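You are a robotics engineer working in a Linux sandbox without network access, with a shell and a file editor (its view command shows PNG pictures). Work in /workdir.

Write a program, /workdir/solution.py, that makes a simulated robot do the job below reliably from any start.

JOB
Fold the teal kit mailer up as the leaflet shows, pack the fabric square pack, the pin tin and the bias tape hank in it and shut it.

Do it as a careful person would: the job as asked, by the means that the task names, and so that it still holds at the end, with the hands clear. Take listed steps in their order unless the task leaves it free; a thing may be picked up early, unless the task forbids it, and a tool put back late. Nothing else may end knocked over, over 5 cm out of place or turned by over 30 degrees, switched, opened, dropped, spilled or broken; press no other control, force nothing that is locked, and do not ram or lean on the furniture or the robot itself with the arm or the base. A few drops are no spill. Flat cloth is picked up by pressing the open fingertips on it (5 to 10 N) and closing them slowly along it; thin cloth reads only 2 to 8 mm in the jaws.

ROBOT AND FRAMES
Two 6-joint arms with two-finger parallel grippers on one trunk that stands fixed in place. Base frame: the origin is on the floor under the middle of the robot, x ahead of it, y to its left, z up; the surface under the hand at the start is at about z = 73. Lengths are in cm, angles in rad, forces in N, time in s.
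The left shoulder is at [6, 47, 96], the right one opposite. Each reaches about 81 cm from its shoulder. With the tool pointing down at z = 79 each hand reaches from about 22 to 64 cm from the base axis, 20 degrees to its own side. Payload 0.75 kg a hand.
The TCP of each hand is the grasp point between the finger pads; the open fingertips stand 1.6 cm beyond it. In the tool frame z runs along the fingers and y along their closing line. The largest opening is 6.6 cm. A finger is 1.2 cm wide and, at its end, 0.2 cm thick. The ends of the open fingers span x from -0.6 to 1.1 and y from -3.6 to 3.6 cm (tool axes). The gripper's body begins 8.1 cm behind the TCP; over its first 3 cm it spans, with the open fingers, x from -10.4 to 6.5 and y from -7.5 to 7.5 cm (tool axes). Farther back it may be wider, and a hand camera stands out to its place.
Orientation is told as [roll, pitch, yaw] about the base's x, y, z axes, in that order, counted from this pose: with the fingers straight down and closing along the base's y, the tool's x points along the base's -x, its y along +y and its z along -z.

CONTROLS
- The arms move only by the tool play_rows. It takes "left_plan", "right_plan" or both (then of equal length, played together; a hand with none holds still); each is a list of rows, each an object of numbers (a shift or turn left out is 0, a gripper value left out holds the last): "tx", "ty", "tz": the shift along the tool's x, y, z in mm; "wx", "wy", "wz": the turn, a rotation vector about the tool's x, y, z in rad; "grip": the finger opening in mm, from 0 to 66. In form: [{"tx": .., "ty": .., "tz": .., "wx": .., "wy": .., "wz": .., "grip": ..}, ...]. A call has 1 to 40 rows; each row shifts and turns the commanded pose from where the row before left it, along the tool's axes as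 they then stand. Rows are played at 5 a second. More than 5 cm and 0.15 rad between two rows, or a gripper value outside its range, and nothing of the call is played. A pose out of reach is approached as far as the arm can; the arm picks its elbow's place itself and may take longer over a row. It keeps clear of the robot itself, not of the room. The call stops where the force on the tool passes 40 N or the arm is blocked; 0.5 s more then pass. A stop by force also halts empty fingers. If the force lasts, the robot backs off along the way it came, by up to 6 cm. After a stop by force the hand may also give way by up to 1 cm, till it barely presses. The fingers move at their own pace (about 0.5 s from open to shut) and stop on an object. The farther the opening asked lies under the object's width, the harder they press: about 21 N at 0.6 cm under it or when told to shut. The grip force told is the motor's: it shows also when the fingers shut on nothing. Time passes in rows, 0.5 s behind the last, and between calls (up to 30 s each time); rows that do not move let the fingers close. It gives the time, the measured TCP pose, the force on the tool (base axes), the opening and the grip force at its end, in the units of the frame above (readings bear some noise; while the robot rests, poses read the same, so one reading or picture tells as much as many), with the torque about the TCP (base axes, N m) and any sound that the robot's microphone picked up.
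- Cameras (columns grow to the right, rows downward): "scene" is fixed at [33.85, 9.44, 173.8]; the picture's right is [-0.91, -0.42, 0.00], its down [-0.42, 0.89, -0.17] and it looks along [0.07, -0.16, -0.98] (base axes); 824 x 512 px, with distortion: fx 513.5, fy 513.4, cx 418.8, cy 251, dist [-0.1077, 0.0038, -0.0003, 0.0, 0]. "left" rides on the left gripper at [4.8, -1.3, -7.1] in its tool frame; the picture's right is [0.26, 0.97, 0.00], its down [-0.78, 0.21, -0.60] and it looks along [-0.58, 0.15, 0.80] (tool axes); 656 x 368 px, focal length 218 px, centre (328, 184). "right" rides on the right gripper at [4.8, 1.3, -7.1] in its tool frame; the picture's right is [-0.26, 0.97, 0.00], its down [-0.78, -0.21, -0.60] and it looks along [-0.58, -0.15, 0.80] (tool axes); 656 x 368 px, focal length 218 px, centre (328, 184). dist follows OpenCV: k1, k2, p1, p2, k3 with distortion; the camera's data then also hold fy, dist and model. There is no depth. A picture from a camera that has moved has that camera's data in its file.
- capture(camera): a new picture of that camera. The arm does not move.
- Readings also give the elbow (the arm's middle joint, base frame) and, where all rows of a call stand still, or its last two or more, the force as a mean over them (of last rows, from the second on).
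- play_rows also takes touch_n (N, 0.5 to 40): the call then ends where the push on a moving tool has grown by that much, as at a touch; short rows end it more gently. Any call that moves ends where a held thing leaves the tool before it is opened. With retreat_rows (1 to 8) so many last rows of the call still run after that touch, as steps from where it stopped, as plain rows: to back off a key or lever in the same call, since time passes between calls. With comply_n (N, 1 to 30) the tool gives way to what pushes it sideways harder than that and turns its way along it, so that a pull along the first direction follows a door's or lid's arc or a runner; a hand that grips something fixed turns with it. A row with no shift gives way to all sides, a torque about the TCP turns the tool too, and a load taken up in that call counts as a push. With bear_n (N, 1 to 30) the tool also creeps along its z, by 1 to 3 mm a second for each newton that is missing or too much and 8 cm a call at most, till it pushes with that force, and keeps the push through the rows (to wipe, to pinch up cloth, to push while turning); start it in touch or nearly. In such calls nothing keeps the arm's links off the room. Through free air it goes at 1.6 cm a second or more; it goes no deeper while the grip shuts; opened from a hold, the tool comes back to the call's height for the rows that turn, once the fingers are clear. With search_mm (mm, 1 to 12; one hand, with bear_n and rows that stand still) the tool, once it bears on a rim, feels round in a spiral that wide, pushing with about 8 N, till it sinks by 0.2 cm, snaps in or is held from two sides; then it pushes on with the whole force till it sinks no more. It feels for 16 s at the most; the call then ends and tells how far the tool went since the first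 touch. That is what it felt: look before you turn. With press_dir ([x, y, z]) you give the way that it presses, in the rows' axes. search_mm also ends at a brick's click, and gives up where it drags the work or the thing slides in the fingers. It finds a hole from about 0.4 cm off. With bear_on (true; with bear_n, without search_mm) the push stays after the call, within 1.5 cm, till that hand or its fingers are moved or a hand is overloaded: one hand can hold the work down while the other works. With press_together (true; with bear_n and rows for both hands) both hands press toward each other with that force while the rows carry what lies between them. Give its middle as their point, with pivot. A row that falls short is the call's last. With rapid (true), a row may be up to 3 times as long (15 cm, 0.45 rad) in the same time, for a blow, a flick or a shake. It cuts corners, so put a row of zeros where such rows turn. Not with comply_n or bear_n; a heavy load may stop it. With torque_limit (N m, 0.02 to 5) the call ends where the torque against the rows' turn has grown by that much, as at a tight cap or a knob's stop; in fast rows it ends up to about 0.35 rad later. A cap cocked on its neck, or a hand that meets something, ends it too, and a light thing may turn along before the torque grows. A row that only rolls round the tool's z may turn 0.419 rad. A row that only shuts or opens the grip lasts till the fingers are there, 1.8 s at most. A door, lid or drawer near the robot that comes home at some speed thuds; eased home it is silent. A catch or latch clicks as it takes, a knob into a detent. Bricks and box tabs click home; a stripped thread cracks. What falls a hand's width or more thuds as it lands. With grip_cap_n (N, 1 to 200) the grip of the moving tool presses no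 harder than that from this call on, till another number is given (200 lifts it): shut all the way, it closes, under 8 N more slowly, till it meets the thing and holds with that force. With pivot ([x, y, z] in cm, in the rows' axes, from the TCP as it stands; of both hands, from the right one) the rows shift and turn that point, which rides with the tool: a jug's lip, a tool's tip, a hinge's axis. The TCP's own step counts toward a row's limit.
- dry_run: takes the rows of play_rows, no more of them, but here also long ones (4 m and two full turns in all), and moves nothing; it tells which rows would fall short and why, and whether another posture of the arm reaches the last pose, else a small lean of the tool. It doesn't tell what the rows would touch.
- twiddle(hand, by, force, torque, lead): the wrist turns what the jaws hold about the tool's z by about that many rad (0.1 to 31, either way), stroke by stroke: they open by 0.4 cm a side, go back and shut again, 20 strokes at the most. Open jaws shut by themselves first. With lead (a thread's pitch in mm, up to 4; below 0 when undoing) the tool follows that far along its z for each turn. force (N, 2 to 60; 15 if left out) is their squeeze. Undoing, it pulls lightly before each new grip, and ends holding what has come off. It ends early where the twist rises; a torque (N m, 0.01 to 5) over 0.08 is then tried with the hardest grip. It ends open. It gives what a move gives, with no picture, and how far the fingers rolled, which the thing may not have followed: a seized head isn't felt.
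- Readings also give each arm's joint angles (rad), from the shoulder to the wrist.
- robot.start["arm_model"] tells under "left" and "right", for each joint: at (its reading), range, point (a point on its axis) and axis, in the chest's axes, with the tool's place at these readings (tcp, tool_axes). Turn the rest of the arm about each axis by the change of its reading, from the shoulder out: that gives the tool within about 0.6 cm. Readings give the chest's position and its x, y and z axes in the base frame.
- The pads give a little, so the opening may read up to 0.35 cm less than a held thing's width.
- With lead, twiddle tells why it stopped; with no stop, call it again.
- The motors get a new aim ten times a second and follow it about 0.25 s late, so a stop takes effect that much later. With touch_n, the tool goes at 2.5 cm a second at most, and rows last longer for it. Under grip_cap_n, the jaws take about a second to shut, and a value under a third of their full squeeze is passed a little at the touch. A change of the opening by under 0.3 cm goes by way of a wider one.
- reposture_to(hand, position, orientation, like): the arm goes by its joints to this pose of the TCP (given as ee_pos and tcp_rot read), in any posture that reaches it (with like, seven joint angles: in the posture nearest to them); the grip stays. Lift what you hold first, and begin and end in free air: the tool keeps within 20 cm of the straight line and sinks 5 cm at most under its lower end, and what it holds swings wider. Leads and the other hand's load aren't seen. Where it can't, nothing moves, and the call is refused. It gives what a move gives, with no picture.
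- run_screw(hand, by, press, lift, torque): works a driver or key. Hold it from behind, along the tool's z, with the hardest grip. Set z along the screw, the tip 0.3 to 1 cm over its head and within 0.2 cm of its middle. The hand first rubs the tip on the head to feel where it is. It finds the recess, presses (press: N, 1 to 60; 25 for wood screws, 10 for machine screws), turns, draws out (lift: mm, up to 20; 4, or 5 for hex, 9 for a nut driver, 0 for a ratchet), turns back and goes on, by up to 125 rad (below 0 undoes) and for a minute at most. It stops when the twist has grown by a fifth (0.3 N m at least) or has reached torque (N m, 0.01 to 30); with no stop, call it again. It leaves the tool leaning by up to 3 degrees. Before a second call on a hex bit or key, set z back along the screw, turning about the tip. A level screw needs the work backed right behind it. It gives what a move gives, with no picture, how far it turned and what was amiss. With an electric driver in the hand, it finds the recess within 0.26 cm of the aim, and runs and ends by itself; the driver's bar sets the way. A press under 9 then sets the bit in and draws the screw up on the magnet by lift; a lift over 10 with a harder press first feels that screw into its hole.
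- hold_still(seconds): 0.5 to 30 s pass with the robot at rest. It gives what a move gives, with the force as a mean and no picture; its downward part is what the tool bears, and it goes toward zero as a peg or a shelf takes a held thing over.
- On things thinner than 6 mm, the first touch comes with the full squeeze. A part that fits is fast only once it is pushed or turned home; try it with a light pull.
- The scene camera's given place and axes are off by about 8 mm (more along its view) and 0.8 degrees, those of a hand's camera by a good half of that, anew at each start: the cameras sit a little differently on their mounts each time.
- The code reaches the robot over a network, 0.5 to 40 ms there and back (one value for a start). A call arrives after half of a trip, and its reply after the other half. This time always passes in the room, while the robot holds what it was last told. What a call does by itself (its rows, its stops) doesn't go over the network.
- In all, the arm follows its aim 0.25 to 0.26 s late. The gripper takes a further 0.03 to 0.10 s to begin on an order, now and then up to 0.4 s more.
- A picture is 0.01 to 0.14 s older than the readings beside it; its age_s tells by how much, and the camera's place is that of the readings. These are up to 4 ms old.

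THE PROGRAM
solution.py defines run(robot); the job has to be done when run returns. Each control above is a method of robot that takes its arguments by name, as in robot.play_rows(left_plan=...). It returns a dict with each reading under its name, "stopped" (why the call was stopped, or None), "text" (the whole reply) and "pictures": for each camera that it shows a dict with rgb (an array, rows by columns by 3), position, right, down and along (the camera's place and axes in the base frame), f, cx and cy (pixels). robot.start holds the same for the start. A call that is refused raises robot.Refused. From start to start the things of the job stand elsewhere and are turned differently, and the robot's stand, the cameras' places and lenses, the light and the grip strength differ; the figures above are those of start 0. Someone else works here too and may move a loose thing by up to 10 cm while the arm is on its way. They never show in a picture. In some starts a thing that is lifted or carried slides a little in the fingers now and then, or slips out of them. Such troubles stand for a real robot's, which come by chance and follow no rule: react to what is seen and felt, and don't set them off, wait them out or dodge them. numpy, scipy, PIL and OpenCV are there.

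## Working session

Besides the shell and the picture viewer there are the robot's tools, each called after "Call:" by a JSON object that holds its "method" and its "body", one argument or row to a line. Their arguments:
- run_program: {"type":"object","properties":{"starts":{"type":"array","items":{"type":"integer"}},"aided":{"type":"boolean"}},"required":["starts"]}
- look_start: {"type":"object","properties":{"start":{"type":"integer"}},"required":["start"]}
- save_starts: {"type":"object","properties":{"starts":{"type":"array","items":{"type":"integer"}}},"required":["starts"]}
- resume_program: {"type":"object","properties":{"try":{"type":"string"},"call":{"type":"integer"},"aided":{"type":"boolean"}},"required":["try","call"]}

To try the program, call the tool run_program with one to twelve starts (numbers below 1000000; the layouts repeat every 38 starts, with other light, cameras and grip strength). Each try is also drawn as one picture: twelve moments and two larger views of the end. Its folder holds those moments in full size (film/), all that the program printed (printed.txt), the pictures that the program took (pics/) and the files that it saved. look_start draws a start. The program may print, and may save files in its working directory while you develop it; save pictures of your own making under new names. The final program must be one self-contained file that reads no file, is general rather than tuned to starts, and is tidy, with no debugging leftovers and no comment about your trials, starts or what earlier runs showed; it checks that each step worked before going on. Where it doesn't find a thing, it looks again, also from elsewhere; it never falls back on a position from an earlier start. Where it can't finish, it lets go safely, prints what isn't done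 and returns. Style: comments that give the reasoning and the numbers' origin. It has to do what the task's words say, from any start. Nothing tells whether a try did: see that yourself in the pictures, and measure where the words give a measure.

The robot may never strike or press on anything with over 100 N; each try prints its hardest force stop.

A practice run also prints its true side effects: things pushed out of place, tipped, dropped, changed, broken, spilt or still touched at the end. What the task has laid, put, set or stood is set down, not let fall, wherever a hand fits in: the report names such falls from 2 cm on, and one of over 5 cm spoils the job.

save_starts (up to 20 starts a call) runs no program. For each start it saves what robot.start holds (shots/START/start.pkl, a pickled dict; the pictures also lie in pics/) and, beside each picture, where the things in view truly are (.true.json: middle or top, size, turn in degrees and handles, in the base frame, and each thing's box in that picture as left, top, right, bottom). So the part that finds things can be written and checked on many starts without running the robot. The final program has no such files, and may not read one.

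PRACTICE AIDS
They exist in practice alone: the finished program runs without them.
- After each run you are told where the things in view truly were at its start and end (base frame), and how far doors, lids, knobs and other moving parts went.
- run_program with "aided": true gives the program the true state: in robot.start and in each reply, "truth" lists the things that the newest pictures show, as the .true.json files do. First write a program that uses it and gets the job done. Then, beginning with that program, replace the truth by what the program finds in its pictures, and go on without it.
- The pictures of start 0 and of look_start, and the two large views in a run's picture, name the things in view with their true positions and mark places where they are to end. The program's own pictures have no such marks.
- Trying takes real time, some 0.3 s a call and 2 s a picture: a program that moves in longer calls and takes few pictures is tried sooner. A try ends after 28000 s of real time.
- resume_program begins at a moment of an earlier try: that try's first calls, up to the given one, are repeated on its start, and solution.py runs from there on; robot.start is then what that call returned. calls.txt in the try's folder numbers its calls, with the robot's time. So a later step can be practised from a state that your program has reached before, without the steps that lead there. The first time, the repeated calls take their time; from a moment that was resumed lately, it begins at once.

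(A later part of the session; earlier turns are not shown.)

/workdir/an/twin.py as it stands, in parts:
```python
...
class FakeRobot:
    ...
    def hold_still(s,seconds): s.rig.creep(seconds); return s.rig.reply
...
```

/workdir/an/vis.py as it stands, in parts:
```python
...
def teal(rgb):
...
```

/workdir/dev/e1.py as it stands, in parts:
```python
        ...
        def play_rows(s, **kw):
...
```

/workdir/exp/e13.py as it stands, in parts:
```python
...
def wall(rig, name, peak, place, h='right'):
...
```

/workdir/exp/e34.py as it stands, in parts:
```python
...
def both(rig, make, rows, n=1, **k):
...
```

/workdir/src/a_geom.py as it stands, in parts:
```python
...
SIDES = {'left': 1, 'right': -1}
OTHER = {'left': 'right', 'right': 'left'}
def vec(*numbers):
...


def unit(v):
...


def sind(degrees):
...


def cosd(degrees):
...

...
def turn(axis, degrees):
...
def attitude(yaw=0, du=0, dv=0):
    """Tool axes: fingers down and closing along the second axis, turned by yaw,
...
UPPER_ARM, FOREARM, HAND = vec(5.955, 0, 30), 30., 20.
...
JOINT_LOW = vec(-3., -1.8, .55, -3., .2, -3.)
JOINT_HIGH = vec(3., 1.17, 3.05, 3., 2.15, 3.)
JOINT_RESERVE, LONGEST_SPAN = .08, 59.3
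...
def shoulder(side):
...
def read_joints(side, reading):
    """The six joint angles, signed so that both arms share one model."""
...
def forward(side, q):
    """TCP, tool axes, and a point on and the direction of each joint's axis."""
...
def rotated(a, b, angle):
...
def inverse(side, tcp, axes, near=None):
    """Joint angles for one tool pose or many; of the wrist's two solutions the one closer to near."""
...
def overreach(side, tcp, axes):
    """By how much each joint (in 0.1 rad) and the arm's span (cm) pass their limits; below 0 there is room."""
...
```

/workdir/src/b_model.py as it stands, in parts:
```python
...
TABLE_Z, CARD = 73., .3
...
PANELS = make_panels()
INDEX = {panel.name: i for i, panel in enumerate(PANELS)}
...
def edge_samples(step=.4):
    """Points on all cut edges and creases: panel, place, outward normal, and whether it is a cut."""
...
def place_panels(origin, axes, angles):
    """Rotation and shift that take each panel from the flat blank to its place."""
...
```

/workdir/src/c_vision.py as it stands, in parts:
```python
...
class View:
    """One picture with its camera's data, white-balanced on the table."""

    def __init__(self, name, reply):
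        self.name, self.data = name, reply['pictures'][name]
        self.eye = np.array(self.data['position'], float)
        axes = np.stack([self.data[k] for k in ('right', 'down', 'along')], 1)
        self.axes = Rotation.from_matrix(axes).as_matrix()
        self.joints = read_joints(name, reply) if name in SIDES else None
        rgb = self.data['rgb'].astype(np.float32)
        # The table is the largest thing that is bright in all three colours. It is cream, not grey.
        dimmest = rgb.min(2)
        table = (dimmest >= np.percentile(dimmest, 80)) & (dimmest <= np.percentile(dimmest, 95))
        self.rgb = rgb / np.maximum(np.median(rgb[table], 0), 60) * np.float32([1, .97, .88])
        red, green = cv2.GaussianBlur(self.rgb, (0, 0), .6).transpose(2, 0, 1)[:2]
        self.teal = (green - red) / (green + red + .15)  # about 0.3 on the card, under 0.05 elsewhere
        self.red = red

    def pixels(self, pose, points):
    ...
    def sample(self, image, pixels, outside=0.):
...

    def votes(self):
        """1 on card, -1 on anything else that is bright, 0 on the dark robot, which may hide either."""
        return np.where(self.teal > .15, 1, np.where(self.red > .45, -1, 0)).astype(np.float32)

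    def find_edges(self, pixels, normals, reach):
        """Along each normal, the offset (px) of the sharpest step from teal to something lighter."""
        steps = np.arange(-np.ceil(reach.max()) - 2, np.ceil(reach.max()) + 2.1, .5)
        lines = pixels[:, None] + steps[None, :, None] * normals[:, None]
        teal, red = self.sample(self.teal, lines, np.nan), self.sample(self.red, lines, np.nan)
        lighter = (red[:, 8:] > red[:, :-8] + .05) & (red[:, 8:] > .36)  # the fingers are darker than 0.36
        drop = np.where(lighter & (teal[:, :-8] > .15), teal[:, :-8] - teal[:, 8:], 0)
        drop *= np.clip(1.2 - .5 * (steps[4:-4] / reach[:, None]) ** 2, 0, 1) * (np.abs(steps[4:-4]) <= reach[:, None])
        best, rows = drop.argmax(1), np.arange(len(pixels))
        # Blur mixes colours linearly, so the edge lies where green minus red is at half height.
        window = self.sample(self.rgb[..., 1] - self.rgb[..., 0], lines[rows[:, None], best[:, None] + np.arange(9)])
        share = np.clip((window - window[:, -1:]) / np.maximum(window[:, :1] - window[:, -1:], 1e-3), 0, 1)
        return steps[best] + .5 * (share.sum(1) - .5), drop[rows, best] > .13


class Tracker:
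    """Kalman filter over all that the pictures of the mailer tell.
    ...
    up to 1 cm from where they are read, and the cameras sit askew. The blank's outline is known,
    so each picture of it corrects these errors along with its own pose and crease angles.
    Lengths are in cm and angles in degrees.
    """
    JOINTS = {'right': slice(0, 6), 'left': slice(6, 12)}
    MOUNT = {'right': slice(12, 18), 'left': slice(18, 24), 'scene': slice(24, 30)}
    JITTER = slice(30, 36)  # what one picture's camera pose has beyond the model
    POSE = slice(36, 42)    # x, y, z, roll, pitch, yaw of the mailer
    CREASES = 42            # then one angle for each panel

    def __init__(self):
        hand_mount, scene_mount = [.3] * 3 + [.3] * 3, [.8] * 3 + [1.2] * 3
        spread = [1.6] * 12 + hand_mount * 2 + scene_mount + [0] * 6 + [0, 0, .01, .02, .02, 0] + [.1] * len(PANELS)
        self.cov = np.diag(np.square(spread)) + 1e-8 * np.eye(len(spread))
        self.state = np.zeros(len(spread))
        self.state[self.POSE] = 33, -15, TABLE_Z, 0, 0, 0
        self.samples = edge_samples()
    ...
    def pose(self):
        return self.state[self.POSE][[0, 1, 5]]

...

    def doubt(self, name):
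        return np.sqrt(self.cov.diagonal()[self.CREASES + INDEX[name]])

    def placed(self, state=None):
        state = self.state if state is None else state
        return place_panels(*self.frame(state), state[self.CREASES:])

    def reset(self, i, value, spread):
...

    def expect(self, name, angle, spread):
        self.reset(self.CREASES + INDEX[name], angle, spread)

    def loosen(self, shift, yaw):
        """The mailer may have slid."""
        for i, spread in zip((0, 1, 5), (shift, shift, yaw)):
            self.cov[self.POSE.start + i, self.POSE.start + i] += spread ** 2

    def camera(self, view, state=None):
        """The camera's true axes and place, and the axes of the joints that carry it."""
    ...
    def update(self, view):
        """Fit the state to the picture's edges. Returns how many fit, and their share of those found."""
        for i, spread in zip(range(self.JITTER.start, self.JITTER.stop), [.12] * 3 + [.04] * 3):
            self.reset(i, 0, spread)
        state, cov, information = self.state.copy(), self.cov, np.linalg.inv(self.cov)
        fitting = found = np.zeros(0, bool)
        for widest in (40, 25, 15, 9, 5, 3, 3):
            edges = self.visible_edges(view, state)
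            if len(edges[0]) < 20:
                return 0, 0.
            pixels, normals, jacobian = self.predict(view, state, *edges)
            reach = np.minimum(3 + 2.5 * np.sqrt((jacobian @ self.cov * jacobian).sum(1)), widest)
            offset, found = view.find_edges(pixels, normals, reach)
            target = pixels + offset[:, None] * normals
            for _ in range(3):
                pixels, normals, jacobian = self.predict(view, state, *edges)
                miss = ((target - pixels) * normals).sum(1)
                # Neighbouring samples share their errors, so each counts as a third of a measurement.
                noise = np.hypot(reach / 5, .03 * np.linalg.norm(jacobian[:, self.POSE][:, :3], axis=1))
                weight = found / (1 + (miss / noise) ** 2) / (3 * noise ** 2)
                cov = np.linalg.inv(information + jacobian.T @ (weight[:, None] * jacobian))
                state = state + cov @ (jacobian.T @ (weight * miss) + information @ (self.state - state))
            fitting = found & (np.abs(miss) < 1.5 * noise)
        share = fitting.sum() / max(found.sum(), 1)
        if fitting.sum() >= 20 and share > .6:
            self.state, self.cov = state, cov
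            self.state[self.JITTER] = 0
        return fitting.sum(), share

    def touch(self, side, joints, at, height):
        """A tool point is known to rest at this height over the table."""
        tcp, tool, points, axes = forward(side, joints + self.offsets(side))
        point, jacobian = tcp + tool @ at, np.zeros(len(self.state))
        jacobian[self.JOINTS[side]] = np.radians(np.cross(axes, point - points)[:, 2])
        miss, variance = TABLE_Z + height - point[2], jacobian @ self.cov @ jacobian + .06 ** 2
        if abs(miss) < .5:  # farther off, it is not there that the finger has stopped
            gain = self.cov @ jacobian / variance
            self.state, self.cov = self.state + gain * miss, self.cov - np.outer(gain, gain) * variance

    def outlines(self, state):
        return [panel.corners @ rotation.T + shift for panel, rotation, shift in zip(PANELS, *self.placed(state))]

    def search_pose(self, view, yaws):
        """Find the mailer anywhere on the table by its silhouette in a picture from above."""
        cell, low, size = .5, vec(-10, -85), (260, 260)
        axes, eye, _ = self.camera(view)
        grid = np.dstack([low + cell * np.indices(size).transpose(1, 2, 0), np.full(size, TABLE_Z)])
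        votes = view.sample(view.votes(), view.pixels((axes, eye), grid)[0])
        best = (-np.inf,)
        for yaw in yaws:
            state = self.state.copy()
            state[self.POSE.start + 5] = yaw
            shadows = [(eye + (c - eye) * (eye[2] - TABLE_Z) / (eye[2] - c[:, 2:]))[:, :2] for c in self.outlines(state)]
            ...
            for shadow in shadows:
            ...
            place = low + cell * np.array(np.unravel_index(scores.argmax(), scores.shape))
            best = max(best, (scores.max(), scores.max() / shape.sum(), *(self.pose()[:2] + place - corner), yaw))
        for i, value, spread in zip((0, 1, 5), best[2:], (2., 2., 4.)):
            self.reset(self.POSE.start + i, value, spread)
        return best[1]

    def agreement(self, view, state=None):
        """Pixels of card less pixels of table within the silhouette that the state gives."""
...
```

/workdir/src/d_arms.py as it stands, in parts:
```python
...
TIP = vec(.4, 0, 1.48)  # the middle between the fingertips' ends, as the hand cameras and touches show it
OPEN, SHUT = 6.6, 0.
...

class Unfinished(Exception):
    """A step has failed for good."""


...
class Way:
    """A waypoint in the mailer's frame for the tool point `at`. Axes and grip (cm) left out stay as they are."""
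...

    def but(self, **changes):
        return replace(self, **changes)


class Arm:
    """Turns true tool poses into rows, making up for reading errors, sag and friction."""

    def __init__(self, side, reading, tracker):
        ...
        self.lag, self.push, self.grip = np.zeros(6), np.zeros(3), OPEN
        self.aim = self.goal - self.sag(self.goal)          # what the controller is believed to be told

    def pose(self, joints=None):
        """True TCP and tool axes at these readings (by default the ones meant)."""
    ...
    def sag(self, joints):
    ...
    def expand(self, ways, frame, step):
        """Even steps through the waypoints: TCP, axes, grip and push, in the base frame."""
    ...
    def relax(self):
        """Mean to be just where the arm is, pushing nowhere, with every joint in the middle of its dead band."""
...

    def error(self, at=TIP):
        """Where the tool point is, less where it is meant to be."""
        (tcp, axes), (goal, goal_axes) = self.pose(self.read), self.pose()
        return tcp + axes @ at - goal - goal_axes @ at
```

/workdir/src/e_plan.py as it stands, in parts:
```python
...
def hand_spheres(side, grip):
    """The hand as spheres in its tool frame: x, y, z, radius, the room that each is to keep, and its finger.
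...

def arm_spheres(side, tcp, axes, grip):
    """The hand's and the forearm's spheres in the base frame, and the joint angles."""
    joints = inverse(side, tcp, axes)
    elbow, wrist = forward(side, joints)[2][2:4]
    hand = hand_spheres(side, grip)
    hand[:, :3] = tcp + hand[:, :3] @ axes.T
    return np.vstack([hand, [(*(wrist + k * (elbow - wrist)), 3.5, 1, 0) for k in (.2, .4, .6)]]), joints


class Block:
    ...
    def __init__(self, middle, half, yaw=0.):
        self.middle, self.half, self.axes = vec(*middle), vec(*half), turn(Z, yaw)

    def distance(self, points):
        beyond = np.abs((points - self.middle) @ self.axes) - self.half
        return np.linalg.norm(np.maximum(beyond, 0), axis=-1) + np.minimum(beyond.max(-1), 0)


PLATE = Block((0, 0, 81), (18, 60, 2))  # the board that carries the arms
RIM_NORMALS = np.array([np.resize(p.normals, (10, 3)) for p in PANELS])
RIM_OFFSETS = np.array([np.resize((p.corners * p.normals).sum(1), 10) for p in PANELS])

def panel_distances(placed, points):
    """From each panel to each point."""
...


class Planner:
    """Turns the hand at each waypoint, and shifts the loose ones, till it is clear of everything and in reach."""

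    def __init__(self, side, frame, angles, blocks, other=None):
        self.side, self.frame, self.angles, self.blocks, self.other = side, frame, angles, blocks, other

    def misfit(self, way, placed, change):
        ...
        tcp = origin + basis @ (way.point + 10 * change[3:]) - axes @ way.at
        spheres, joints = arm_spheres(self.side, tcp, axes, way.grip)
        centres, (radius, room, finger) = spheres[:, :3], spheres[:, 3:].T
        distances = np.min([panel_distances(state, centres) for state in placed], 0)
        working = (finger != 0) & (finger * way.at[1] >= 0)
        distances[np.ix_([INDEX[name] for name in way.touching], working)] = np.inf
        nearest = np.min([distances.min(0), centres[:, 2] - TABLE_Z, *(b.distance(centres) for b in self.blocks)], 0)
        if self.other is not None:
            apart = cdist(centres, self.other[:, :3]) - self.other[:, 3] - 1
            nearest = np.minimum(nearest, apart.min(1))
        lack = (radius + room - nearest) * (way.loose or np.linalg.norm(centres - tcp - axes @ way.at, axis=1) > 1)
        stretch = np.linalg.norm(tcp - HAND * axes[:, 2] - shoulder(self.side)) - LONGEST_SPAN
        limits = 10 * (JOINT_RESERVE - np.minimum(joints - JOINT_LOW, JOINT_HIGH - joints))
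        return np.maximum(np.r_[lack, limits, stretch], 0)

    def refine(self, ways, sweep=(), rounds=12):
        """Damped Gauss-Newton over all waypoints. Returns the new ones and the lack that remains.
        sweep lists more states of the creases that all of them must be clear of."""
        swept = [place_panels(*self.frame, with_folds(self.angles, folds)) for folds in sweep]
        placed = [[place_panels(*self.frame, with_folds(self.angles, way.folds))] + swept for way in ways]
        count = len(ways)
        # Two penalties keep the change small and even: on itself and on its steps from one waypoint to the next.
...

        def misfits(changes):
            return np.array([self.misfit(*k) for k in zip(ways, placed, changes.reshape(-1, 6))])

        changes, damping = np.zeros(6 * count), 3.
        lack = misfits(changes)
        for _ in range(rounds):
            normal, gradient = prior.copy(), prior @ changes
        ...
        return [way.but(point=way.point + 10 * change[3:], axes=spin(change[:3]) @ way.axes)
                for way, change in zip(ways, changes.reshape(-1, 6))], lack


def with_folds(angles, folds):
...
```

```bash
cd /workdir; python - <<'E'
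p='src/c_vision.py'; s=open(p).read()
def rep(a,b):
    global s
    assert s.count(a)==1,a
    s=s.replace(a,b)
rep('''    def __init__(self, name, reply):
        self.name, self.data = name, reply['pictures'][name]
''','''    def __init__(self, name, reply, loaded=False):
        self.name, self.data, self.loaded = name, reply['pictures'][name], loaded
''')
rep('''        red, green = cv2.GaussianBlur(self.rgb, (0, 0), .6).transpose(2, 0, 1)[:2]
        self.teal = (green - red) / (green + red + .15)  # about 0.3 on the card, under 0.05 elsewhere
        self.red = red
''','''        red, green, blue = cv2.GaussianBlur(self.rgb, (0, 0), .6).transpose(2, 0, 1)
        yellowness, redness = (green - blue) / (green + blue + .1), (red - green) / (red + green + .1)
        # Each threshold lies half-way between the thing's colour under glare and that of the table or the wood.
        self.masks = {'yellow': (yellowness > .24) & (redness > .02), 'red': (redness > .12) & (yellowness < .09),
                      'blue': (yellowness < -.14) & (blue > .3)}
        self.teal = (green - red) / (green + red + .15) * ~self.masks['blue']  # 0.3 on the card, else under 0.05
        self.red = red
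        # 1 on card, -1 on the table, 0 on what may hide either: the dark robot and the coloured things.
        self.votes = np.float32(self.teal > .15) - ((self.teal < .08) & (blue > .45))
''')
i=s.index("    def votes(self):"); j=s.index("    def find_edges")
s=s[:i]+s[j:]
rep('''    def expect(self, name, angle, spread):
        self.reset(self.CREASES + INDEX[name], angle, spread)

    def loosen(self, shift, yaw):
        """The mailer may have slid."""
        for i, spread in zip((0, 1, 5), (shift, shift, yaw)):
            self.cov[self.POSE.start + i, self.POSE.start + i] += spread ** 2
''','''    def expect(self, folds, spread):
        for name, angle in folds.items():
            self.reset(self.CREASES + INDEX[name], angle, spread)

    def loosen(self, slip):
        """The mailer may have slid this far, and its bent creases may have crept."""
        self.cov[self.PLACE, self.PLACE] += np.square([slip, slip, 5 * slip])
        bent = self.CREASES + np.flatnonzero(np.abs(self.angles()) > 5)
        self.cov[bent, bent] += .5
''')
rep("""    CREASES = 42 ""","""    PLACE = [36, 37, 41]    # of these, the three that change as it slides
    CREASES = 42 """)
rep("return self.state[self.POSE][[0, 1, 5]]","return self.state[self.PLACE]")
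i=s.index("    def doubt(self"); j=s.index("    def placed(")
s=s[:i]+s[j:]
rep('''Returns how many fit, and their share of those found."""
        for i, spread in zip(range(self.JITTER.start, self.JITTER.stop), [.12] * 3 + [.04] * 3):
            self.reset(i, 0, spread)''','''Returns how many fit, and their share of those found."""
        for i, spread in zip(range(self.JITTER.start, self.JITTER.stop), [.12] * 3 + [.04] * 3):
            self.reset(i, 0, spread * (5 if view.loaded else 1))  # an arm that presses bends past its readings''')
rep("if fitting.sum() >= 20 and share > .6:","if fitting.sum() >= 20 and share > .5:")
i=s.index("    def touch(self"); j=s.index("    def outlines(")
s=s[:i]+s[j:]
rep("view.sample(view.votes(), ","view.sample(view.votes, ")
rep("state[self.POSE.start + 5] = yaw","state[self.PLACE[2]] = yaw")
rep('''            best = max(best, (scores.max(), scores.max() / shape.sum(), *(self.pose()[:2] + place - corner), yaw))
        for i, value, spread in zip((0, 1, 5), best[2:], (2., 2., 4.)):
            self.reset(self.POSE.start + i, value, spread)
        return best[1]
''','''            best = max(best, (scores.max(), *(self.pose()[:2] + place - corner), yaw))
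        for i, value, spread in zip(self.PLACE, best[1:], (1.5, 1.5, 4.)):
            self.reset(i, value, spread)
''')
i=s.index("    def agreement(")
s=s[:i]+'''    def agreement(self, view):
        """The pixels of card and of table within the mailer's silhouette, as shares of all card in the picture."""
        pose, shape = self.camera(view)[:2], np.zeros(view.teal.shape, np.uint8)
        for corners in self.outlines(self.state):
            # Part of a panel may lie behind a hand's camera, so the outline is taken point by point.
            pixels, depth = view.pixels(pose, np.linspace(corners, np.roll(corners, 1, 0), 20).reshape(-1, 3))
            if (depth > 1).sum() > 2:
                cv2.fillConvexPoly(shape, cv2.convexHull((pixels[depth > 1] * 16).astype(np.int32)), 1, shift=4)
        within, card = view.votes[shape > 0], (view.votes > 0).sum() + 1000
        return (within > 0).sum() / card, (within < 0).sum() / card

    def patches(self, view, mask, frame, half, cell, gap):
        """A mask's patches as points in the first two axes of a frame. Parts under gap apart count as one."""
        grid = np.indices(np.int32(2 * vec(*half) / cell)).transpose(1, 2, 0) * cell - half
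        pixels, depth = view.pixels(self.camera(view)[:2], frame[0] + grid @ frame[1][:, :2].T)
        marked = np.uint8((view.sample(np.float32(mask), pixels) > .5) & (depth > 2))
        marked = cv2.morphologyEx(marked, cv2.MORPH_OPEN, np.ones((3, 3), np.uint8))
        disc = cv2.getStructuringElement(cv2.MORPH_ELLIPSE, (int(gap / cell) | 1,) * 2)
        count, labels = cv2.connectedComponents(cv2.dilate(marked, disc))
        return [grid[labels * marked == k] for k in range(1, count)]


'''
open(p,'w').write(s)

p='src/d_arms.py'; s=open(p).read()
rep('''class Unfinished(Exception):
    """A step has failed for good."""
''','''class Setback(Exception):
    """A step has gone wrong. It may be tried again after a fresh look."""
''')
rep('''        self.aim = self.goal - self.sag(self.goal)          # what the controller is believed to be told
''','''        self.aim = self.goal - self.sag(self.goal)          # what the controller is believed to be told
        self.hold, self.load = None, 0.                     # how it holds the mailer; the radius of what it carries
''')
rep('''    def but(self, **changes):
        return replace(self, **changes)
''','''    def but(self, **changes):
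        return replace(self, **changes)

    def tcp(self):
        return self.point - self.axes @ self.at
''')
rep('''    def error(self, at=TIP):
        """Where the tool point is, less where it is meant to be."""
        (tcp, axes), (goal, goal_axes) = self.pose(self.read), self.pose()
        return tcp + axes @ at - goal - goal_axes @ at
''','''    def error(self):
        """Where the fingertips are, less where they are meant to be."""
        (tcp, axes), (goal, goal_axes) = self.pose(self.read), self.pose()
        return tcp - goal + (axes - goal_axes) @ TIP
''')
open(p,'w').write(s)

p='src/e_plan.py'; s=open(p).read()
rep('''def arm_spheres(side, tcp, axes, grip):
    """The hand's and the forearm's spheres in the base frame, and the joint angles."""
    joints = inverse(side, tcp, axes)
    elbow, wrist = forward(side, joints)[2][2:4]
    hand = hand_spheres(side, grip)
    hand[:, :3] = tcp + hand[:, :3] @ axes.T
    return np.vstack([hand, [(*(wrist + k * (elbow - wrist)), 3.5, 1, 0) for k in (.2, .4, .6)]]), joints
''','''def arm_spheres(side, tcp, axes, grip, load=0.):
    """The spheres of the hand, its load and the forearm, in the base frame."""
    elbow, wrist = forward(side, inverse(side, tcp, axes))[2][2:4]
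    hand = np.vstack([hand_spheres(side, grip), (*TIP, load, load / 4, 0)])
    hand[:, :3] = tcp + hand[:, :3] @ axes.T
    return np.vstack([hand, [(*(wrist + k * (elbow - wrist)), 3.5, 1, 0) for k in (.2, .4, .6)]])
''')
rep('''        self.middle, self.half, self.axes = vec(*middle), vec(*half), turn(Z, yaw)
''','''        self.middle, self.half, self.axes = vec(*middle), vec(*half), turn(Z, yaw)

    @classmethod
    def around(cls, points, margin, low, high):
        """The smallest block over these points of the table, between two heights above it."""
        middle, size, yaw = cv2.minAreaRect(np.float32(points[:, :2]))
        return cls((*middle, TABLE_Z + (low + high) / 2), (*(vec(*size) / 2 + margin), (high - low) / 2), yaw)
''')
rep('''    def __init__(self, side, frame, angles, blocks, other=None):
        self.side, self.frame, self.angles, self.blocks, self.other = side, frame, angles, blocks, other
''','''    def __init__(self, arm, blocks, other):
        self.side, self.load, self.blocks, self.other = arm.side, arm.load, blocks, other
        self.frame, self.angles = arm.tracker.frame(), arm.tracker.angles()
''')
rep("spheres, joints = arm_spheres(self.side, tcp, axes, way.grip)","spheres = arm_spheres(self.side, tcp, axes, way.grip, self.load)")
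rep("distances = np.min([panel_distances(state, centres) for state in placed], 0)","distances = panel_distances(placed, centres)")
rep('''        nearest = np.min([distances.min(0), centres[:, 2] - TABLE_Z, *(b.distance(centres) for b in self.blocks)], 0)
        if self.other is not None:
            apart = cdist(centres, self.other[:, :3]) - self.other[:, 3] - 1
            nearest = np.minimum(nearest, apart.min(1))
''','''        apart = cdist(centres, self.other[:, :3]) - self.other[:, 3] - 1
        nearest = np.min([distances.min(0), apart.min(1), centres[:, 2] - TABLE_Z, clearance(self.blocks, centres)], 0)
''')
rep('''        stretch = np.linalg.norm(tcp - HAND * axes[:, 2] - shoulder(self.side)) - LONGEST_SPAN
        limits = 10 * (JOINT_RESERVE - np.minimum(joints - JOINT_LOW, JOINT_HIGH - joints))
        return np.maximum(np.r_[lack, limits, stretch], 0)
''','''        return np.maximum(np.r_[lack, overreach(self.side, tcp, axes)], 0)
''')
rep('''    def refine(self, ways, sweep=(), rounds=12):
        """Damped Gauss-Newton over all waypoints. Returns the new ones and the lack that remains.
        sweep lists more states of the creases that all of them must be clear of."""
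        swept = [place_panels(*self.frame, with_folds(self.angles, folds)) for folds in sweep]
        placed = [[place_panels(*self.frame, with_folds(self.angles, way.folds))] + swept for way in ways]
''','''    def refine(self, ways):
        """Damped Gauss-Newton over all waypoints."""
        placed = [place_panels(*self.frame, with_folds(self.angles, way.folds)) for way in ways]
''')
rep("for _ in range(rounds):","for _ in range(12):")
rep("changes.reshape(-1, 6))], lack\n","changes.reshape(-1, 6))]\n")
rep('''def panel_distances(''','''def clearance(blocks, points):
    return np.min([block.distance(points) for block in blocks], 0)


def panel_distances(''')
s=s.rstrip()+'''


def outline(angles):
    """Points about 1.6 cm apart along the panels' edges, in the mailer's frame."""
    rotations, shifts = place_panels(np.zeros(3), np.eye(3), angles)
    owner, flat = (column[::4] for column in edge_samples()[:2])
    return np.einsum('nij,nj->ni', rotations[owner], flat) + shifts[owner]


def put(poses, points):
    """Points of the mailer's frame in the base frame, for each of its poses (x, y, yaw)."""
    x, y = rotated(points[:, 0], points[:, 1], np.radians(poses[:, 2:]))
    return np.stack([x + poses[:, :1], y + poses[:, 1:2], np.broadcast_to(TABLE_Z + points[:, 2], x.shape)], -1)


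def crowding(poses, points, blocks):
    """By how much the mailer lacks 1.2 cm of room, twice the error of its sliding, at each pose."""
    return np.maximum(1.2 - clearance(blocks, put(poses, points)).min(1), 0)


def awkwardness(poses, needs, blocks):
    """By how much the hands lack reach or room for their waypoints at each pose of the mailer."""
    lacks, bases = [], Rotation.from_euler('z', poses[:, 2:], degrees=True).as_matrix()
    for side, way in needs:
        spheres = hand_spheres(side, way.grip)[::-1]
        places = put(poses, np.vstack([way.tcp(), way.tcp() + spheres[:, :3] @ way.axes.T]))
        room = (spheres[:, 3] + spheres[:, 4] - clearance(blocks, places[:, 1:])).max(1)
        reach = overreach(side, places[:, 0], bases @ way.axes).max(1)
        lacks.append(np.maximum(np.maximum(room, reach) + .3, 0))
    return np.max(lacks, 0) + np.mean(lacks, 0)


def choose_pose(tracker, needs, movers, blocks, nearest, sweep=()):
    """The pose nearby at which the hands can best do their waypoints, and to which the way is free.
    needs and movers pair hands with waypoints; those of movers count only if the mailer is moved.
    Its middle stays beyond x = nearest. sweep lists the states that its creases will pass through."""
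    now, shape = tracker.pose(), outline(tracker.angles())
    shifts = np.array(list(product(*(step * np.arange(-count, count + 1) for step, count in ((1.5, 14), (1.5, 24), (8, 14))))))
    poses = now + shifts
    poses = poses[np.all((poses > (nearest, -32, -65)) & (poses < (44, 3, 45)), 1) | ~shifts.any(1)]
    moved, effort = np.any(poses != now, 1), np.abs(poses - now) @ (.04, .04, .012) + .008 * np.abs(poses[:, 2])
    shapes = np.vstack([shape, *(outline(with_folds(tracker.angles(), folds)) for folds in sweep)])
    costs = effort + 3 * crowding(poses, shapes, blocks)
    hopeful = np.flatnonzero((costs < costs.min() + 6) | ~moved)
    costs[hopeful] += awkwardness(poses[hopeful], needs, blocks)
    hopeful = hopeful[np.argsort(costs[hopeful])[:150]]
    for i in hopeful[moved[hopeful]]:
        path = np.linspace(now, poses[i], 9)
        squeeze = crowding(path, shape, blocks)
        costs[i] += .5 + 3 * max(squeeze[1:].max() - max(squeeze[0], .5), 0)
    costs[hopeful] += moved[hopeful] * awkwardness(poses[hopeful], movers, blocks)
    return poses[hopeful[costs[hopeful].argmin()]]


'''
s=s.replace("hand_spheres(side, way.grip)[::-1]","hand_spheres(side, way.grip)")
open(p,'w').write(s)
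E
cat > src/f_rig.py <<'E'
# ---------------------------------------------------------------- the robot as a whole

BASE = (np.zeros(3), np.eye(3))


class Rig:
    """Both arms, the cameras, and what is known of the room. Waypoints are in the mailer's frame as last seen."""

    def __init__(self, robot):
        self.robot, self.reply, self.tracker = robot, robot.start, Tracker()
        self.arms = {side: Arm(side, robot.start, self.tracker) for side in SIDES}
        self.things = {'plate': PLATE}  # blocks to keep clear of, by name
        self.nearest = None             # how near to the robot the mailer may come without leaving the table
        self.outcomes = []              # the crease angles that the last move may have left, likeliest first
        self.wary, self.clicks = True, 0

    def blocks(self):
        return list(self.things.values())

    def take(self, reply):
        self.reply = reply
        self.clicks += sum(line.count('click') for line in reply['text'].splitlines() if 'heard' in line)
        for side, arm in self.arms.items():
            arm.read = read_joints(side, reply)
        return reply

    def wait(self, seconds):
        self.take(self.robot.hold_still(seconds=seconds))

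    def play(self, paths, step=3., free=False, frame=None, **options):
        """Move the hands along their waypoints together, in rows of about step cm.
        free says that they end in free air, where any miss is an error of the believed aim."""
        frame = frame or self.tracker.frame()
        steps = {side: self.arms[side].expand(ways, frame, step) for side, ways in paths.items()}
        done, count = 0, max(map(len, steps.values()))
        while done < count:
            plans = {side + '_plan': [self.arms[side].row(*todo[min(k, len(todo) - 1)])
                                      for k in range(done, min(count, done + 40))] for side, todo in steps.items()}
            reply = self.take(self.robot.play_rows(**plans, **options))
            for side, arm in self.arms.items():
                if reply['stopped'] or f'{side} hand out of reach' in reply['text']:
                    arm.aim = arm.read  # the controller starts anew from where the arm is
            if not reply['stopped']:
                done += 40
            elif 'left the tool' in reply['stopped'] and not any(arm.load for arm in self.arms.values()):
                # A panel that slides between the fingers sets this off. Go on, and let a holding hand press again.
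                done += max(1, int(re.search(r'stopped in row (\d+)', reply['text'] + 'stopped in row 1')[1]) - 1)
                count = max(count, done + 1)
                steps = {**{side: [(*arm.pose(), arm.grip, arm.push)] for side, arm in self.arms.items()}, **steps}
            else:
                for arm in self.arms.values():
                    arm.relax()
                raise Setback(reply['stopped'])
        if free:
            for arm in (self.arms[side] for side in paths):
                arm.aim = arm.aim + (1 if np.linalg.norm(arm.error()) > .6 else .6) * (arm.read - arm.goal)

    def move(self, side, *ways, **options):
        self.play({side: ways}, **options)

    def local(self, way):
        """A waypoint of the base frame in the mailer's frame."""
        origin, basis = self.tracker.frame()
        return way.but(point=basis.T @ (way.point - origin), axes=basis.T @ way.axes)

    def where(self, side, at=TIP, meant=True):
        """A tool point and the tool's axes in the mailer's frame, as they are meant to be or as they are."""
        arm, (origin, basis) = self.arms[side], self.tracker.frame()
        tcp, axes = arm.pose(arm.goal if meant else arm.read)
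        return basis.T @ (tcp + axes @ at - origin), basis.T @ axes

    def width(self, side):
        return self.reply[side + '_grip_width']

    def wrist_turn(self, side, way):
        """The tool's axes at each share of the way to a waypoint, and the largest turn of a wrist joint.
        Turning these joints evenly keeps them clear of their limits and of a flip."""
        origin, basis = self.tracker.frame()
        first, last = inverse(side, *self.arms[side].pose()), inverse(side, origin + basis @ way.tcp(), basis @ way.axes)
        return lambda share: basis.T @ forward(side, first + share * (last - first))[1], np.abs(last - first)[3:].max()

    def travel(self, side, way, *after):
        """Go straight to a waypoint through free air."""
        start, (axes, largest) = self.where(side, way.at)[0], self.wrist_turn(side, way)
        self.move(side, *[Way(start + share * (way.point - start), axes(share), way.grip, way.at)
                          for share in np.linspace(0, 1, 2 + int(largest / .45))[1:]], *after, free=True)

    def plan(self, side, ways):
        """These waypoints, made clear of the room, the mailer and the other arm."""
        other = self.arms[OTHER[side]]
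        return Planner(self.arms[side], self.blocks(), arm_spheres(other.side, *other.pose(), other.grip)).refine(ways)

    def reach(self, side, way, *after, make_room=True):
        """Go to a waypoint through free air: up and back, over the walls, and down along the fingers."""
        if make_room and not self.arms[OTHER[side]].hold:
            self.park(OTHER[side])
        (start, start_axes), (axes, largest) = self.where(side, way.at), self.wrist_turn(side, way)
        length = np.linalg.norm(way.point - start) + 6 * largest
        corners = [start, start + min(length / 4, 6) * unit(Z - start_axes[:, 2]),
                   way.point + min(length / 4, 6) * unit(Z - way.axes[:, 2]), way.point]
        ways = [Way([np.interp(share, (0, .2, .8, 1), k) for k in zip(*corners)], axes(np.clip((share - .12) / .76, 0, 1)),
                    self.arms[side].grip if share < .3 else way.grip, way.at, loose=True)
                for share in np.linspace(0, 1, 4 + int(length / 3))[1:-1]]
        first = ways[0].but(point=start, axes=start_axes, loose=False, slack=.1)
        self.move(side, *self.plan(side, [first, *ways, way.but(slack=.1)])[1:], *after, free=True)

    def park(self, side):
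        """Out of the other arm's way and of the scene camera's view of the table."""
        place = vec(28, 43 * SIDES[side], 96)
        if np.linalg.norm(self.arms[side].pose()[0] - place) > 4:
            self.reach(side, self.local(Way(place, attitude(), OPEN)), make_room=False)

    def view(self, camera):
        loaded = camera in SIDES and self.arms[camera].push.any()
        return View(camera, {**self.reply, **self.robot.capture(camera=camera)}, loaded)

    def fit(self, views, slip):
        """Fit the tracker to the pictures, starting from each outcome in turn, and keep the fit that explains most.
        Returns whether the mailer is where that fit has it."""
        fits = []
        for rank, outcome in enumerate(self.outcomes or [{}]):
            tracker, score = copy.deepcopy(self.tracker), 0 if rank else 8
            tracker.expect(outcome, 5)
            for view in views:
                tracker.loosen(slip)
                score += tracker.update(view)[0]
            card, table = np.transpose([tracker.agreement(view) for view in views])
            fits.append((score + 300 * (card - table).sum(), tracker, card, table))
        _, tracker, card, table = max(fits, key=lambda fit: fit[0])
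        if self.wary and np.any(table > .2 * card + .02):
            return False
        self.tracker.state, self.tracker.cov, self.outcomes = tracker.state, tracker.cov, []
        return True

    def look(self, *cameras, slip=.3):
        if not self.fit([self.view(camera) for camera in cameras], slip):
            raise Setback('the mailer has moved')

    def lookouts(self):
        """Pictures of the table: the scene camera's, and then, as long as more are asked for, the hands'."""
        for side in SIDES:
            self.park(side)
        yield self.view('scene')
        for side, (x, y) in product(SIDES, ((32, 20), (38, 3))):
            self.reach(side, self.local(Way((x, y * SIDES[side], 100), attitude(), OPEN)))
            yield self.view(side)


E
git -C /workdir status 2>/dev/null | head -1; rm src/g_fold.py src/w_tmp.py
cat > src/g_hands.py <<'E'
# ---------------------------------------------------------------- holding and sliding the mailer

WIDE = 6.2  # an opening that leaves the fingers room to give either way


def finger(sign, grip):
    """The end of one finger's pad; with sign 0, the middle between both."""
    return TIP + Y * sign * grip / 2


def tip_drop(axes):
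    """How far the lowest corner of a fingertip, 1.2 by 0.2 cm, lies under its middle."""
    return .55 * abs(axes[2, 0]) + .2 * abs(axes[2, 1])


def between(first, last, step):
    return np.linspace(first, last, 2 + int(abs(last - first) / step))


def spot(rig, name, flat, folds):
    """A point of a panel and the panel's axes in the mailer's frame, with some creases changed."""
    rotations, shifts = place_panels(np.zeros(3), np.eye(3), with_folds(rig.tracker.angles(), folds))
    return rotations[INDEX[name]] @ vec(*flat) + shifts[INDEX[name]], rotations[INDEX[name]]


def drawn_back(way, distance):
    return way.but(point=way.point - distance * way.axes[:, 2], push=(0, 0, 0))


def shifted(way, u, v, z):
    return way.but(point=way.point + vec(u, v, z))


def check_pinch(rig, side, name):
    """Card between the pads reads 0.18 cm or more, empty jaws 0.01."""
    if not .08 < rig.width(side) < 1.2:
        raise Setback(f'the {side} hand has no hold of the {name}')


def on_wing(rig, side, back, wing, slant, grip=SHUT, out=3.3, below=0., lid=0.):
    """The hand along a wing, with the end of its rear finger so far out from the crease and below the card's middle."""
    s = SIDES[side]
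    point, axes = spot(rig, f'{side} wing', (16.8 + out / 2, s * (8.2 + out), CARD / 2 - below),
                       {'back': back, 'lid': lid, f'{side} wing': wing})
    return Way(point, axes @ turn(Z, -s * slant) @ attitude(180, 0, 90 * s), grip, finger(-s, grip))


def on_lid(rig, side, back=88, lid=0, press=8):
    """Wing and lid pinched together from the side. This steers the back wall and presses the mailer down."""
    return on_wing(rig, side, back, 0, 22, out=-1, lid=lid).but(push=-press * Z)


def hold_way(rig, side, kind):
    """The blank weighs less than its creases resist, so one hand holds it down while the other folds.
    Two fingertips press on the base, on a side flap or on a finished side wall's rim, or the jaws pinch the
    front wall or the lid. The hand leans away from the middle, which leaves that free for the other."""
    if kind == 'lid':
        return on_lid(rig, side)
    s = SIDES[side]
    (u, v, z), (yaw, lean), grip, press = {'base': ((0, 3, CARD), (0, 0), WIDE, 10),
                                           'flap': ((0, 15.3, CARD), (90, 31), WIDE, 18),
                                           'rim': ((-1, 8.75, 6.75), (90, 50), 5.6, 16),
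                                           'wall': ((-5.65, 3, 3.3), (-90, 30), SHUT, 8)}[kind]
    axes = attitude(s * yaw, 0, s * lean)
    return Way((u, s * v, z + tip_drop(axes)), axes, grip, push=-press * Z)


def press_on(rig, side, way):
    """From 3 cm over a waypoint: look, correct the aim just short of it, and bear on it."""
    rig.look(side)
    rig.move(side, drawn_back(way, 1), free=True)
    rig.move(side, drawn_back(way, 0), way, step=.5)


def pinch_wall(rig, side, way):
    fork = way.but(grip=4., push=(0, 0, 0))
    rig.reach(side, drawn_back(fork, 5.5))
    rig.look(side)
    fork = shifted(fork, -2.5 * cosd(rig.tracker.angle('front')), 0, 0)
    rig.move(side, drawn_back(fork, 4), fork, *[way.but(grip=grip, push=(0, 0, 0)) for grip in (2.5, 1.2, SHUT, SHUT)],
             way, step=1.2)
    check_pinch(rig, side, 'front wall')
    rig.tracker.expect({'front': 89}, 2)


def pinch_lid(rig, side):
    way, angle = partial(on_wing, rig, side, wing=0, slant=22), rig.tracker.angle
    below = 2.5 - 2.5 * sind(angle(f'{side} wing'))
    rig.reach(side, way(angle('back'), grip=5, out=8, below=below))
    rig.look(side)
    start = angle('back')
    rig.move(side, *(way(start, grip=grip, out=out, below=below * grip / 5) for grip, out in ((5, 7), (5, -1), (2.5, -1))),
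             *(way(back, out=-1) for back in (start, start, *between(start, 88, 6))), on_lid(rig, side), step=1.2)
    check_pinch(rig, side, 'lid')
    rig.tracker.expect({'back': 87, 'lid': 0, f'{side} wing': 0}, 3)


def hold(rig, side, kind):
    """Make this the only hold on the mailer."""
    if rig.arms[side].hold == kind:
        return
    release(rig)
    way = hold_way(rig, side, kind)
    if kind == 'lid':
        pinch_lid(rig, side)
    elif kind == 'wall':
        pinch_wall(rig, side, way)
    else:
        rig.reach(side, drawn_back(way, 5), drawn_back(way, 3))
        press_on(rig, side, way)
    rig.arms[side].hold = kind


def let_go(rig, side, distance=6.):
    """Stop pressing, open, and draw back along the fingers."""
    arm, (point, axes) = rig.arms[side], rig.where(side)
    rig.tracker.expect({'wall': {'front': 85}, 'lid': {'back': 88, 'lid': -1}}.get(arm.hold, {}), 3)
    opening, arm.hold = [Way(point, grip=4.)] * 3 * (arm.grip < 4), None
    rig.move(side, Way(point), *opening, Way(point - distance * axes[:, 2]), step=1.2, free=True)


def release(rig):
    for side, arm in rig.arms.items():
        if arm.hold:
            let_go(rig, side)


def carry(rig, sides, pose, press):
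    """Slide the mailer to a pose by the hands that have hold of it. It may slip, so look and go on."""
    for _ in range(3):
        start = rig.tracker.pose()
        if np.all(np.abs(pose - start) < (.6, .6, 3)):
            return
        paths = {side: [] for side in sides}
        for side, (x, y, yaw) in product(sides, np.linspace(start, pose, 7)[1:]):
            point, axes = rig.where(side)
            paths[side].append(Way(vec(x, y, TABLE_Z) + turn(Z, yaw) @ point, turn(Z, yaw) @ axes, push=-press * Z))
        rig.play(paths, step=1, frame=BASE)
        rig.tracker.state[Tracker.PLACE] = start + .9 * (pose - start)
        rig.tracker.loosen(np.abs(pose - start) @ (.1, .1, .04))
        rig.look('scene', *sides)


def arrange(rig, needs, sweep=(), blocks=()):
    """Slide the mailer, if need be, to where the hands can do these waypoints. No one pose suits all steps:
    the left arm reaches only the near left of the table, and the robot's plate overhangs the near edge.
    The pads grip card better than the table does, so till the walls stand, pressing fingertips take it along."""
    side, kind, press = (('right', 'base', 10) if rig.tracker.angle('back') < 60 else
                         ('left', 'flap', 14) if rig.tracker.angle('front') < 70 else ('right', 'wall', 4))
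    way = hold_way(rig, side, kind)
    pose = choose_pose(rig.tracker, needs, [(side, way)], rig.blocks() + list(blocks), rig.nearest, sweep)
    if np.any(pose != rig.tracker.pose()):
        hold(rig, side, kind)
        carry(rig, [side], pose, press)
        rig.move(side, Way(rig.where(side)[0], push=way.push))


E
cat > src/h_fold.py <<'E'
# ---------------------------------------------------------------- folding the flat panels

def rest_after(peak):
    """Where a crease comes to rest after being bent to this angle, as measured on ears and walls."""
    return max(0., .6 * (peak - 16.5))


def foresee(rig, *outcomes):
    """Tell the next look what a move may lead to. It may also have changed nothing."""
    rig.outcomes = [*outcomes, {name: rig.tracker.angle(name) for name in outcomes[0]}]


def graze(rig, way, name, flat, gap=0.):
    """The waypoint whose working finger, with its tip over this point of a panel, lies against its outer face."""
    point, axes = spot(rig, name, (*flat, 0), way.folds)
    depth = np.arange(0, 6.6, .1)[:, None]
    edges = np.vstack([np.hstack([k * (.55 + .34 * depth), sign * (.2 + .4 * depth), -depth])
                       for k in (1, -1) for sign in ((np.sign(way.at[1]), 0) if way.at[1] else (1, -1))])
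    edges = edges @ way.axes.T @ axes
    over = ((edges + (*flat, 0)) @ RIM_NORMALS[INDEX[name]].T - RIM_OFFSETS[INDEX[name]]).max(1) < 0
    aside = unit(axes[:, 2] - (axes[:, 2] @ way.axes[:, 2]) * way.axes[:, 2])
    return way.but(point=point - edges[over | (np.tile(depth[:, 0], 4) == 0), 2].max() * axes[:, 2] - gap * aside)


def bend(rig, side, make_ways, seconds, outcome):
    """Take a panel out to its peak and back. Card creeps: a crease that is held there a while springs back less."""
    rig.reach(side, make_ways()[0][0])
    rig.look(side)
    out, back = make_ways()
    foresee(rig, outcome)
    rig.move(side, *out, step=1.2)
    rig.wait(seconds)
    rig.move(side, *back, step=1.2, free=True)
    rig.look('scene', side)


# For each panel that is lifted off the table: where along its crease, the hand's attitude (yaw, du), how wide
# the panel is there, and the hand's tilt. Beyond that tilt the finger's back would meet the table.
LIFTS = {'left inner': (0, (0, -8), 5.97, 52), 'right inner': (0, (0, 0), 5.97, 52),
         'right wing': (18.3, (0, -5), 5.37, 45), 'front': (-4, (90, 0), 6.2, 52)}


def lift(rig, name):
    """Raise a panel that lies flat or nearly so. One fingertip presses just behind the crease, the other finger
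    closes on the panel's cut edge, and the hand tilts about the crease. Friction takes the edge along."""
    (along, pose, width, tilt), side = LIFTS[name], 'right'
    panel, start, upright = PANELS[INDEX[name]], rig.tracker.angle(name), attitude(*pose)
    ajar = start > 10
    setback = min(.4, (OPEN - width * cosd(start)) / 2 - .05)
    span = width * cosd(start) + setback + .15 * ajar
    # On a flat panel the outer tip must reach down to the table; an edge that is ajar stands higher on its pad.
    level = 0. if ajar else -np.degrees(CARD / span)
    point = panel.hinge + along * np.abs(panel.axis) - setback * panel.outward + (CARD / 2 + tip_drop(upright)) * Z
    inner, opening = -np.sign(upright[:, 1] @ panel.outward), min(OPEN, span + .5)
    down = Way(point, turn(panel.axis, level) @ upright, opening, finger(inner, opening))
    arrange(rig, [(side, down.but(axes=turn(panel.axis, angle) @ upright)) for angle in (level, tilt / 2, tilt)])
    release(rig)
    rig.reach(side, drawn_back(down, 2 + width * sind(start)))
    rig.look(side)
    rig.move(side, drawn_back(down, .8), free=True)
    rig.look(side, slip=.1)
    rig.move(side, drawn_back(down, .5), free=True)
    rig.move(side, down, down.but(push=-16 * Z), step=.4)
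    for cap in (9, 12, 15):  # the tips' own friction may stall the jaws short of the edge
        rig.move(side, *[down.but(push=-16 * Z, grip=SHUT)] * 5, grip_cap_n=cap + 3 * ajar)
        if rig.width(side) < span + .1:
            break
    at = finger(inner, rig.width(side))
    pivot, back = rig.where(side, at)[0], rest_after(start + tilt) - start + 5
    if rig.width(side) > span - 1:  # narrower, the finger has missed the edge
        foresee(rig, {name: start + 16})
        rig.move(side, *[Way(pivot, turn(panel.axis, angle) @ upright, SHUT, at, -16 * Z)
                         for angle in (*between(level, tilt, 5), *between(tilt, back, 10))], grip_cap_n=9 + 3 * ajar)
    end = Way(pivot, rig.where(side)[1], OPEN, finger(inner, OPEN))
    rig.move(side, drawn_back(end, .3), drawn_back(end, .3), drawn_back(end, 5), grip_cap_n=200, free=True)
    rig.look('scene', side)


def swing_lid(rig, peak, seconds):
    """The back wall has no free edge, so the right hand pinches the raised wing and takes wall and lid up as one."""
    side, angle = 'right', rig.tracker.angle
    flat = angle('back') < 15
    way = partial(on_wing, rig, side, slant=10 if flat else 30)

    def carried(back):  # level with the table the hand must lean down to the wing, and past upright up to it
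        return way(back, np.interp(back, (0, 70, 135), (42, 15, -5)))

    # From the table, the lower fingertip slides in under the wing, which ends at v = -13.
    scoop = [way(0, 44, grip=OPEN).but(point=(18.5, v, z)) for v, z in ((-15.5, 4), (-13.8, .35), (-11.8, .35))]
    arc = between(angle('back') + 5, peak, 30)
    arrange(rig, [('left', hold_way(rig, 'left', 'flap')), *((side, w) for w in [*scoop[1:] * flat, *map(carried, arc)])])
    hold(rig, 'left', 'flap')
    rig.reach(side, scoop[0] if flat else way(angle('back'), angle('right wing'), grip=4, out=8, below=2))
    rig.look(side)
    start, wing, rest = angle('back'), 44 if flat else angle('right wing'), rest_after(peak) + 5
    if flat:
        rig.move(side, *scoop, *(way(1, wing, grip=grip, below=grip / 4) for grip in (5, 3.5, 2, 1)), step=1)
    else:
        rig.move(side, *(way(start, wing, grip=grip, out=out, below=grip / 2)
                         for grip, out in ((4, 7), (4, 3.3), (2, 3.3))), step=1.2)
    rig.move(side, *[way(start + 1, wing)] * 3)
    check_pinch(rig, side, 'wing')
    rig.tracker.expect({'right wing': 22 if flat else 10}, 7)
    rig.tracker.expect({'lid': angle('lid')}, 2)
    foresee(rig, {'back': rest})
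    rig.move(side, *map(carried, between(start + 5, peak, 7)), step=1.5)
    rig.wait(seconds)
    rig.move(side, *map(carried, between(peak, rest, 10)), step=2)
    let_go(rig, side, 5)
    rig.look('scene', side)


def push_ways(rig, side, name, table, grip, sign, planned=True):
    """A fingertip goes behind a panel, takes it round to a peak angle and lets it come back: two lists of waypoints.
    Each row of the table gives an angle, the point of the panel, and the hand's attitude."""
    start, peak = rig.tracker.angle(name), table[-1, 0]
    rest = max(start, rest_after(peak))
    out = [(start, 1.), *((angle, 0.) for angle in between(start, peak, 12))]
    steps = [*out, *((angle, 0.) for angle in between(peak, rest, 20)[1:]), (rest, 1.)]
    rows = [[np.interp(angle, table[:, 0], column) for column in table.T[1:]] for angle, _ in steps]

    def grazing(ways):
        return [graze(rig, way, name, row[:2], gap) for way, row, (_, gap) in zip(ways, rows, steps)]

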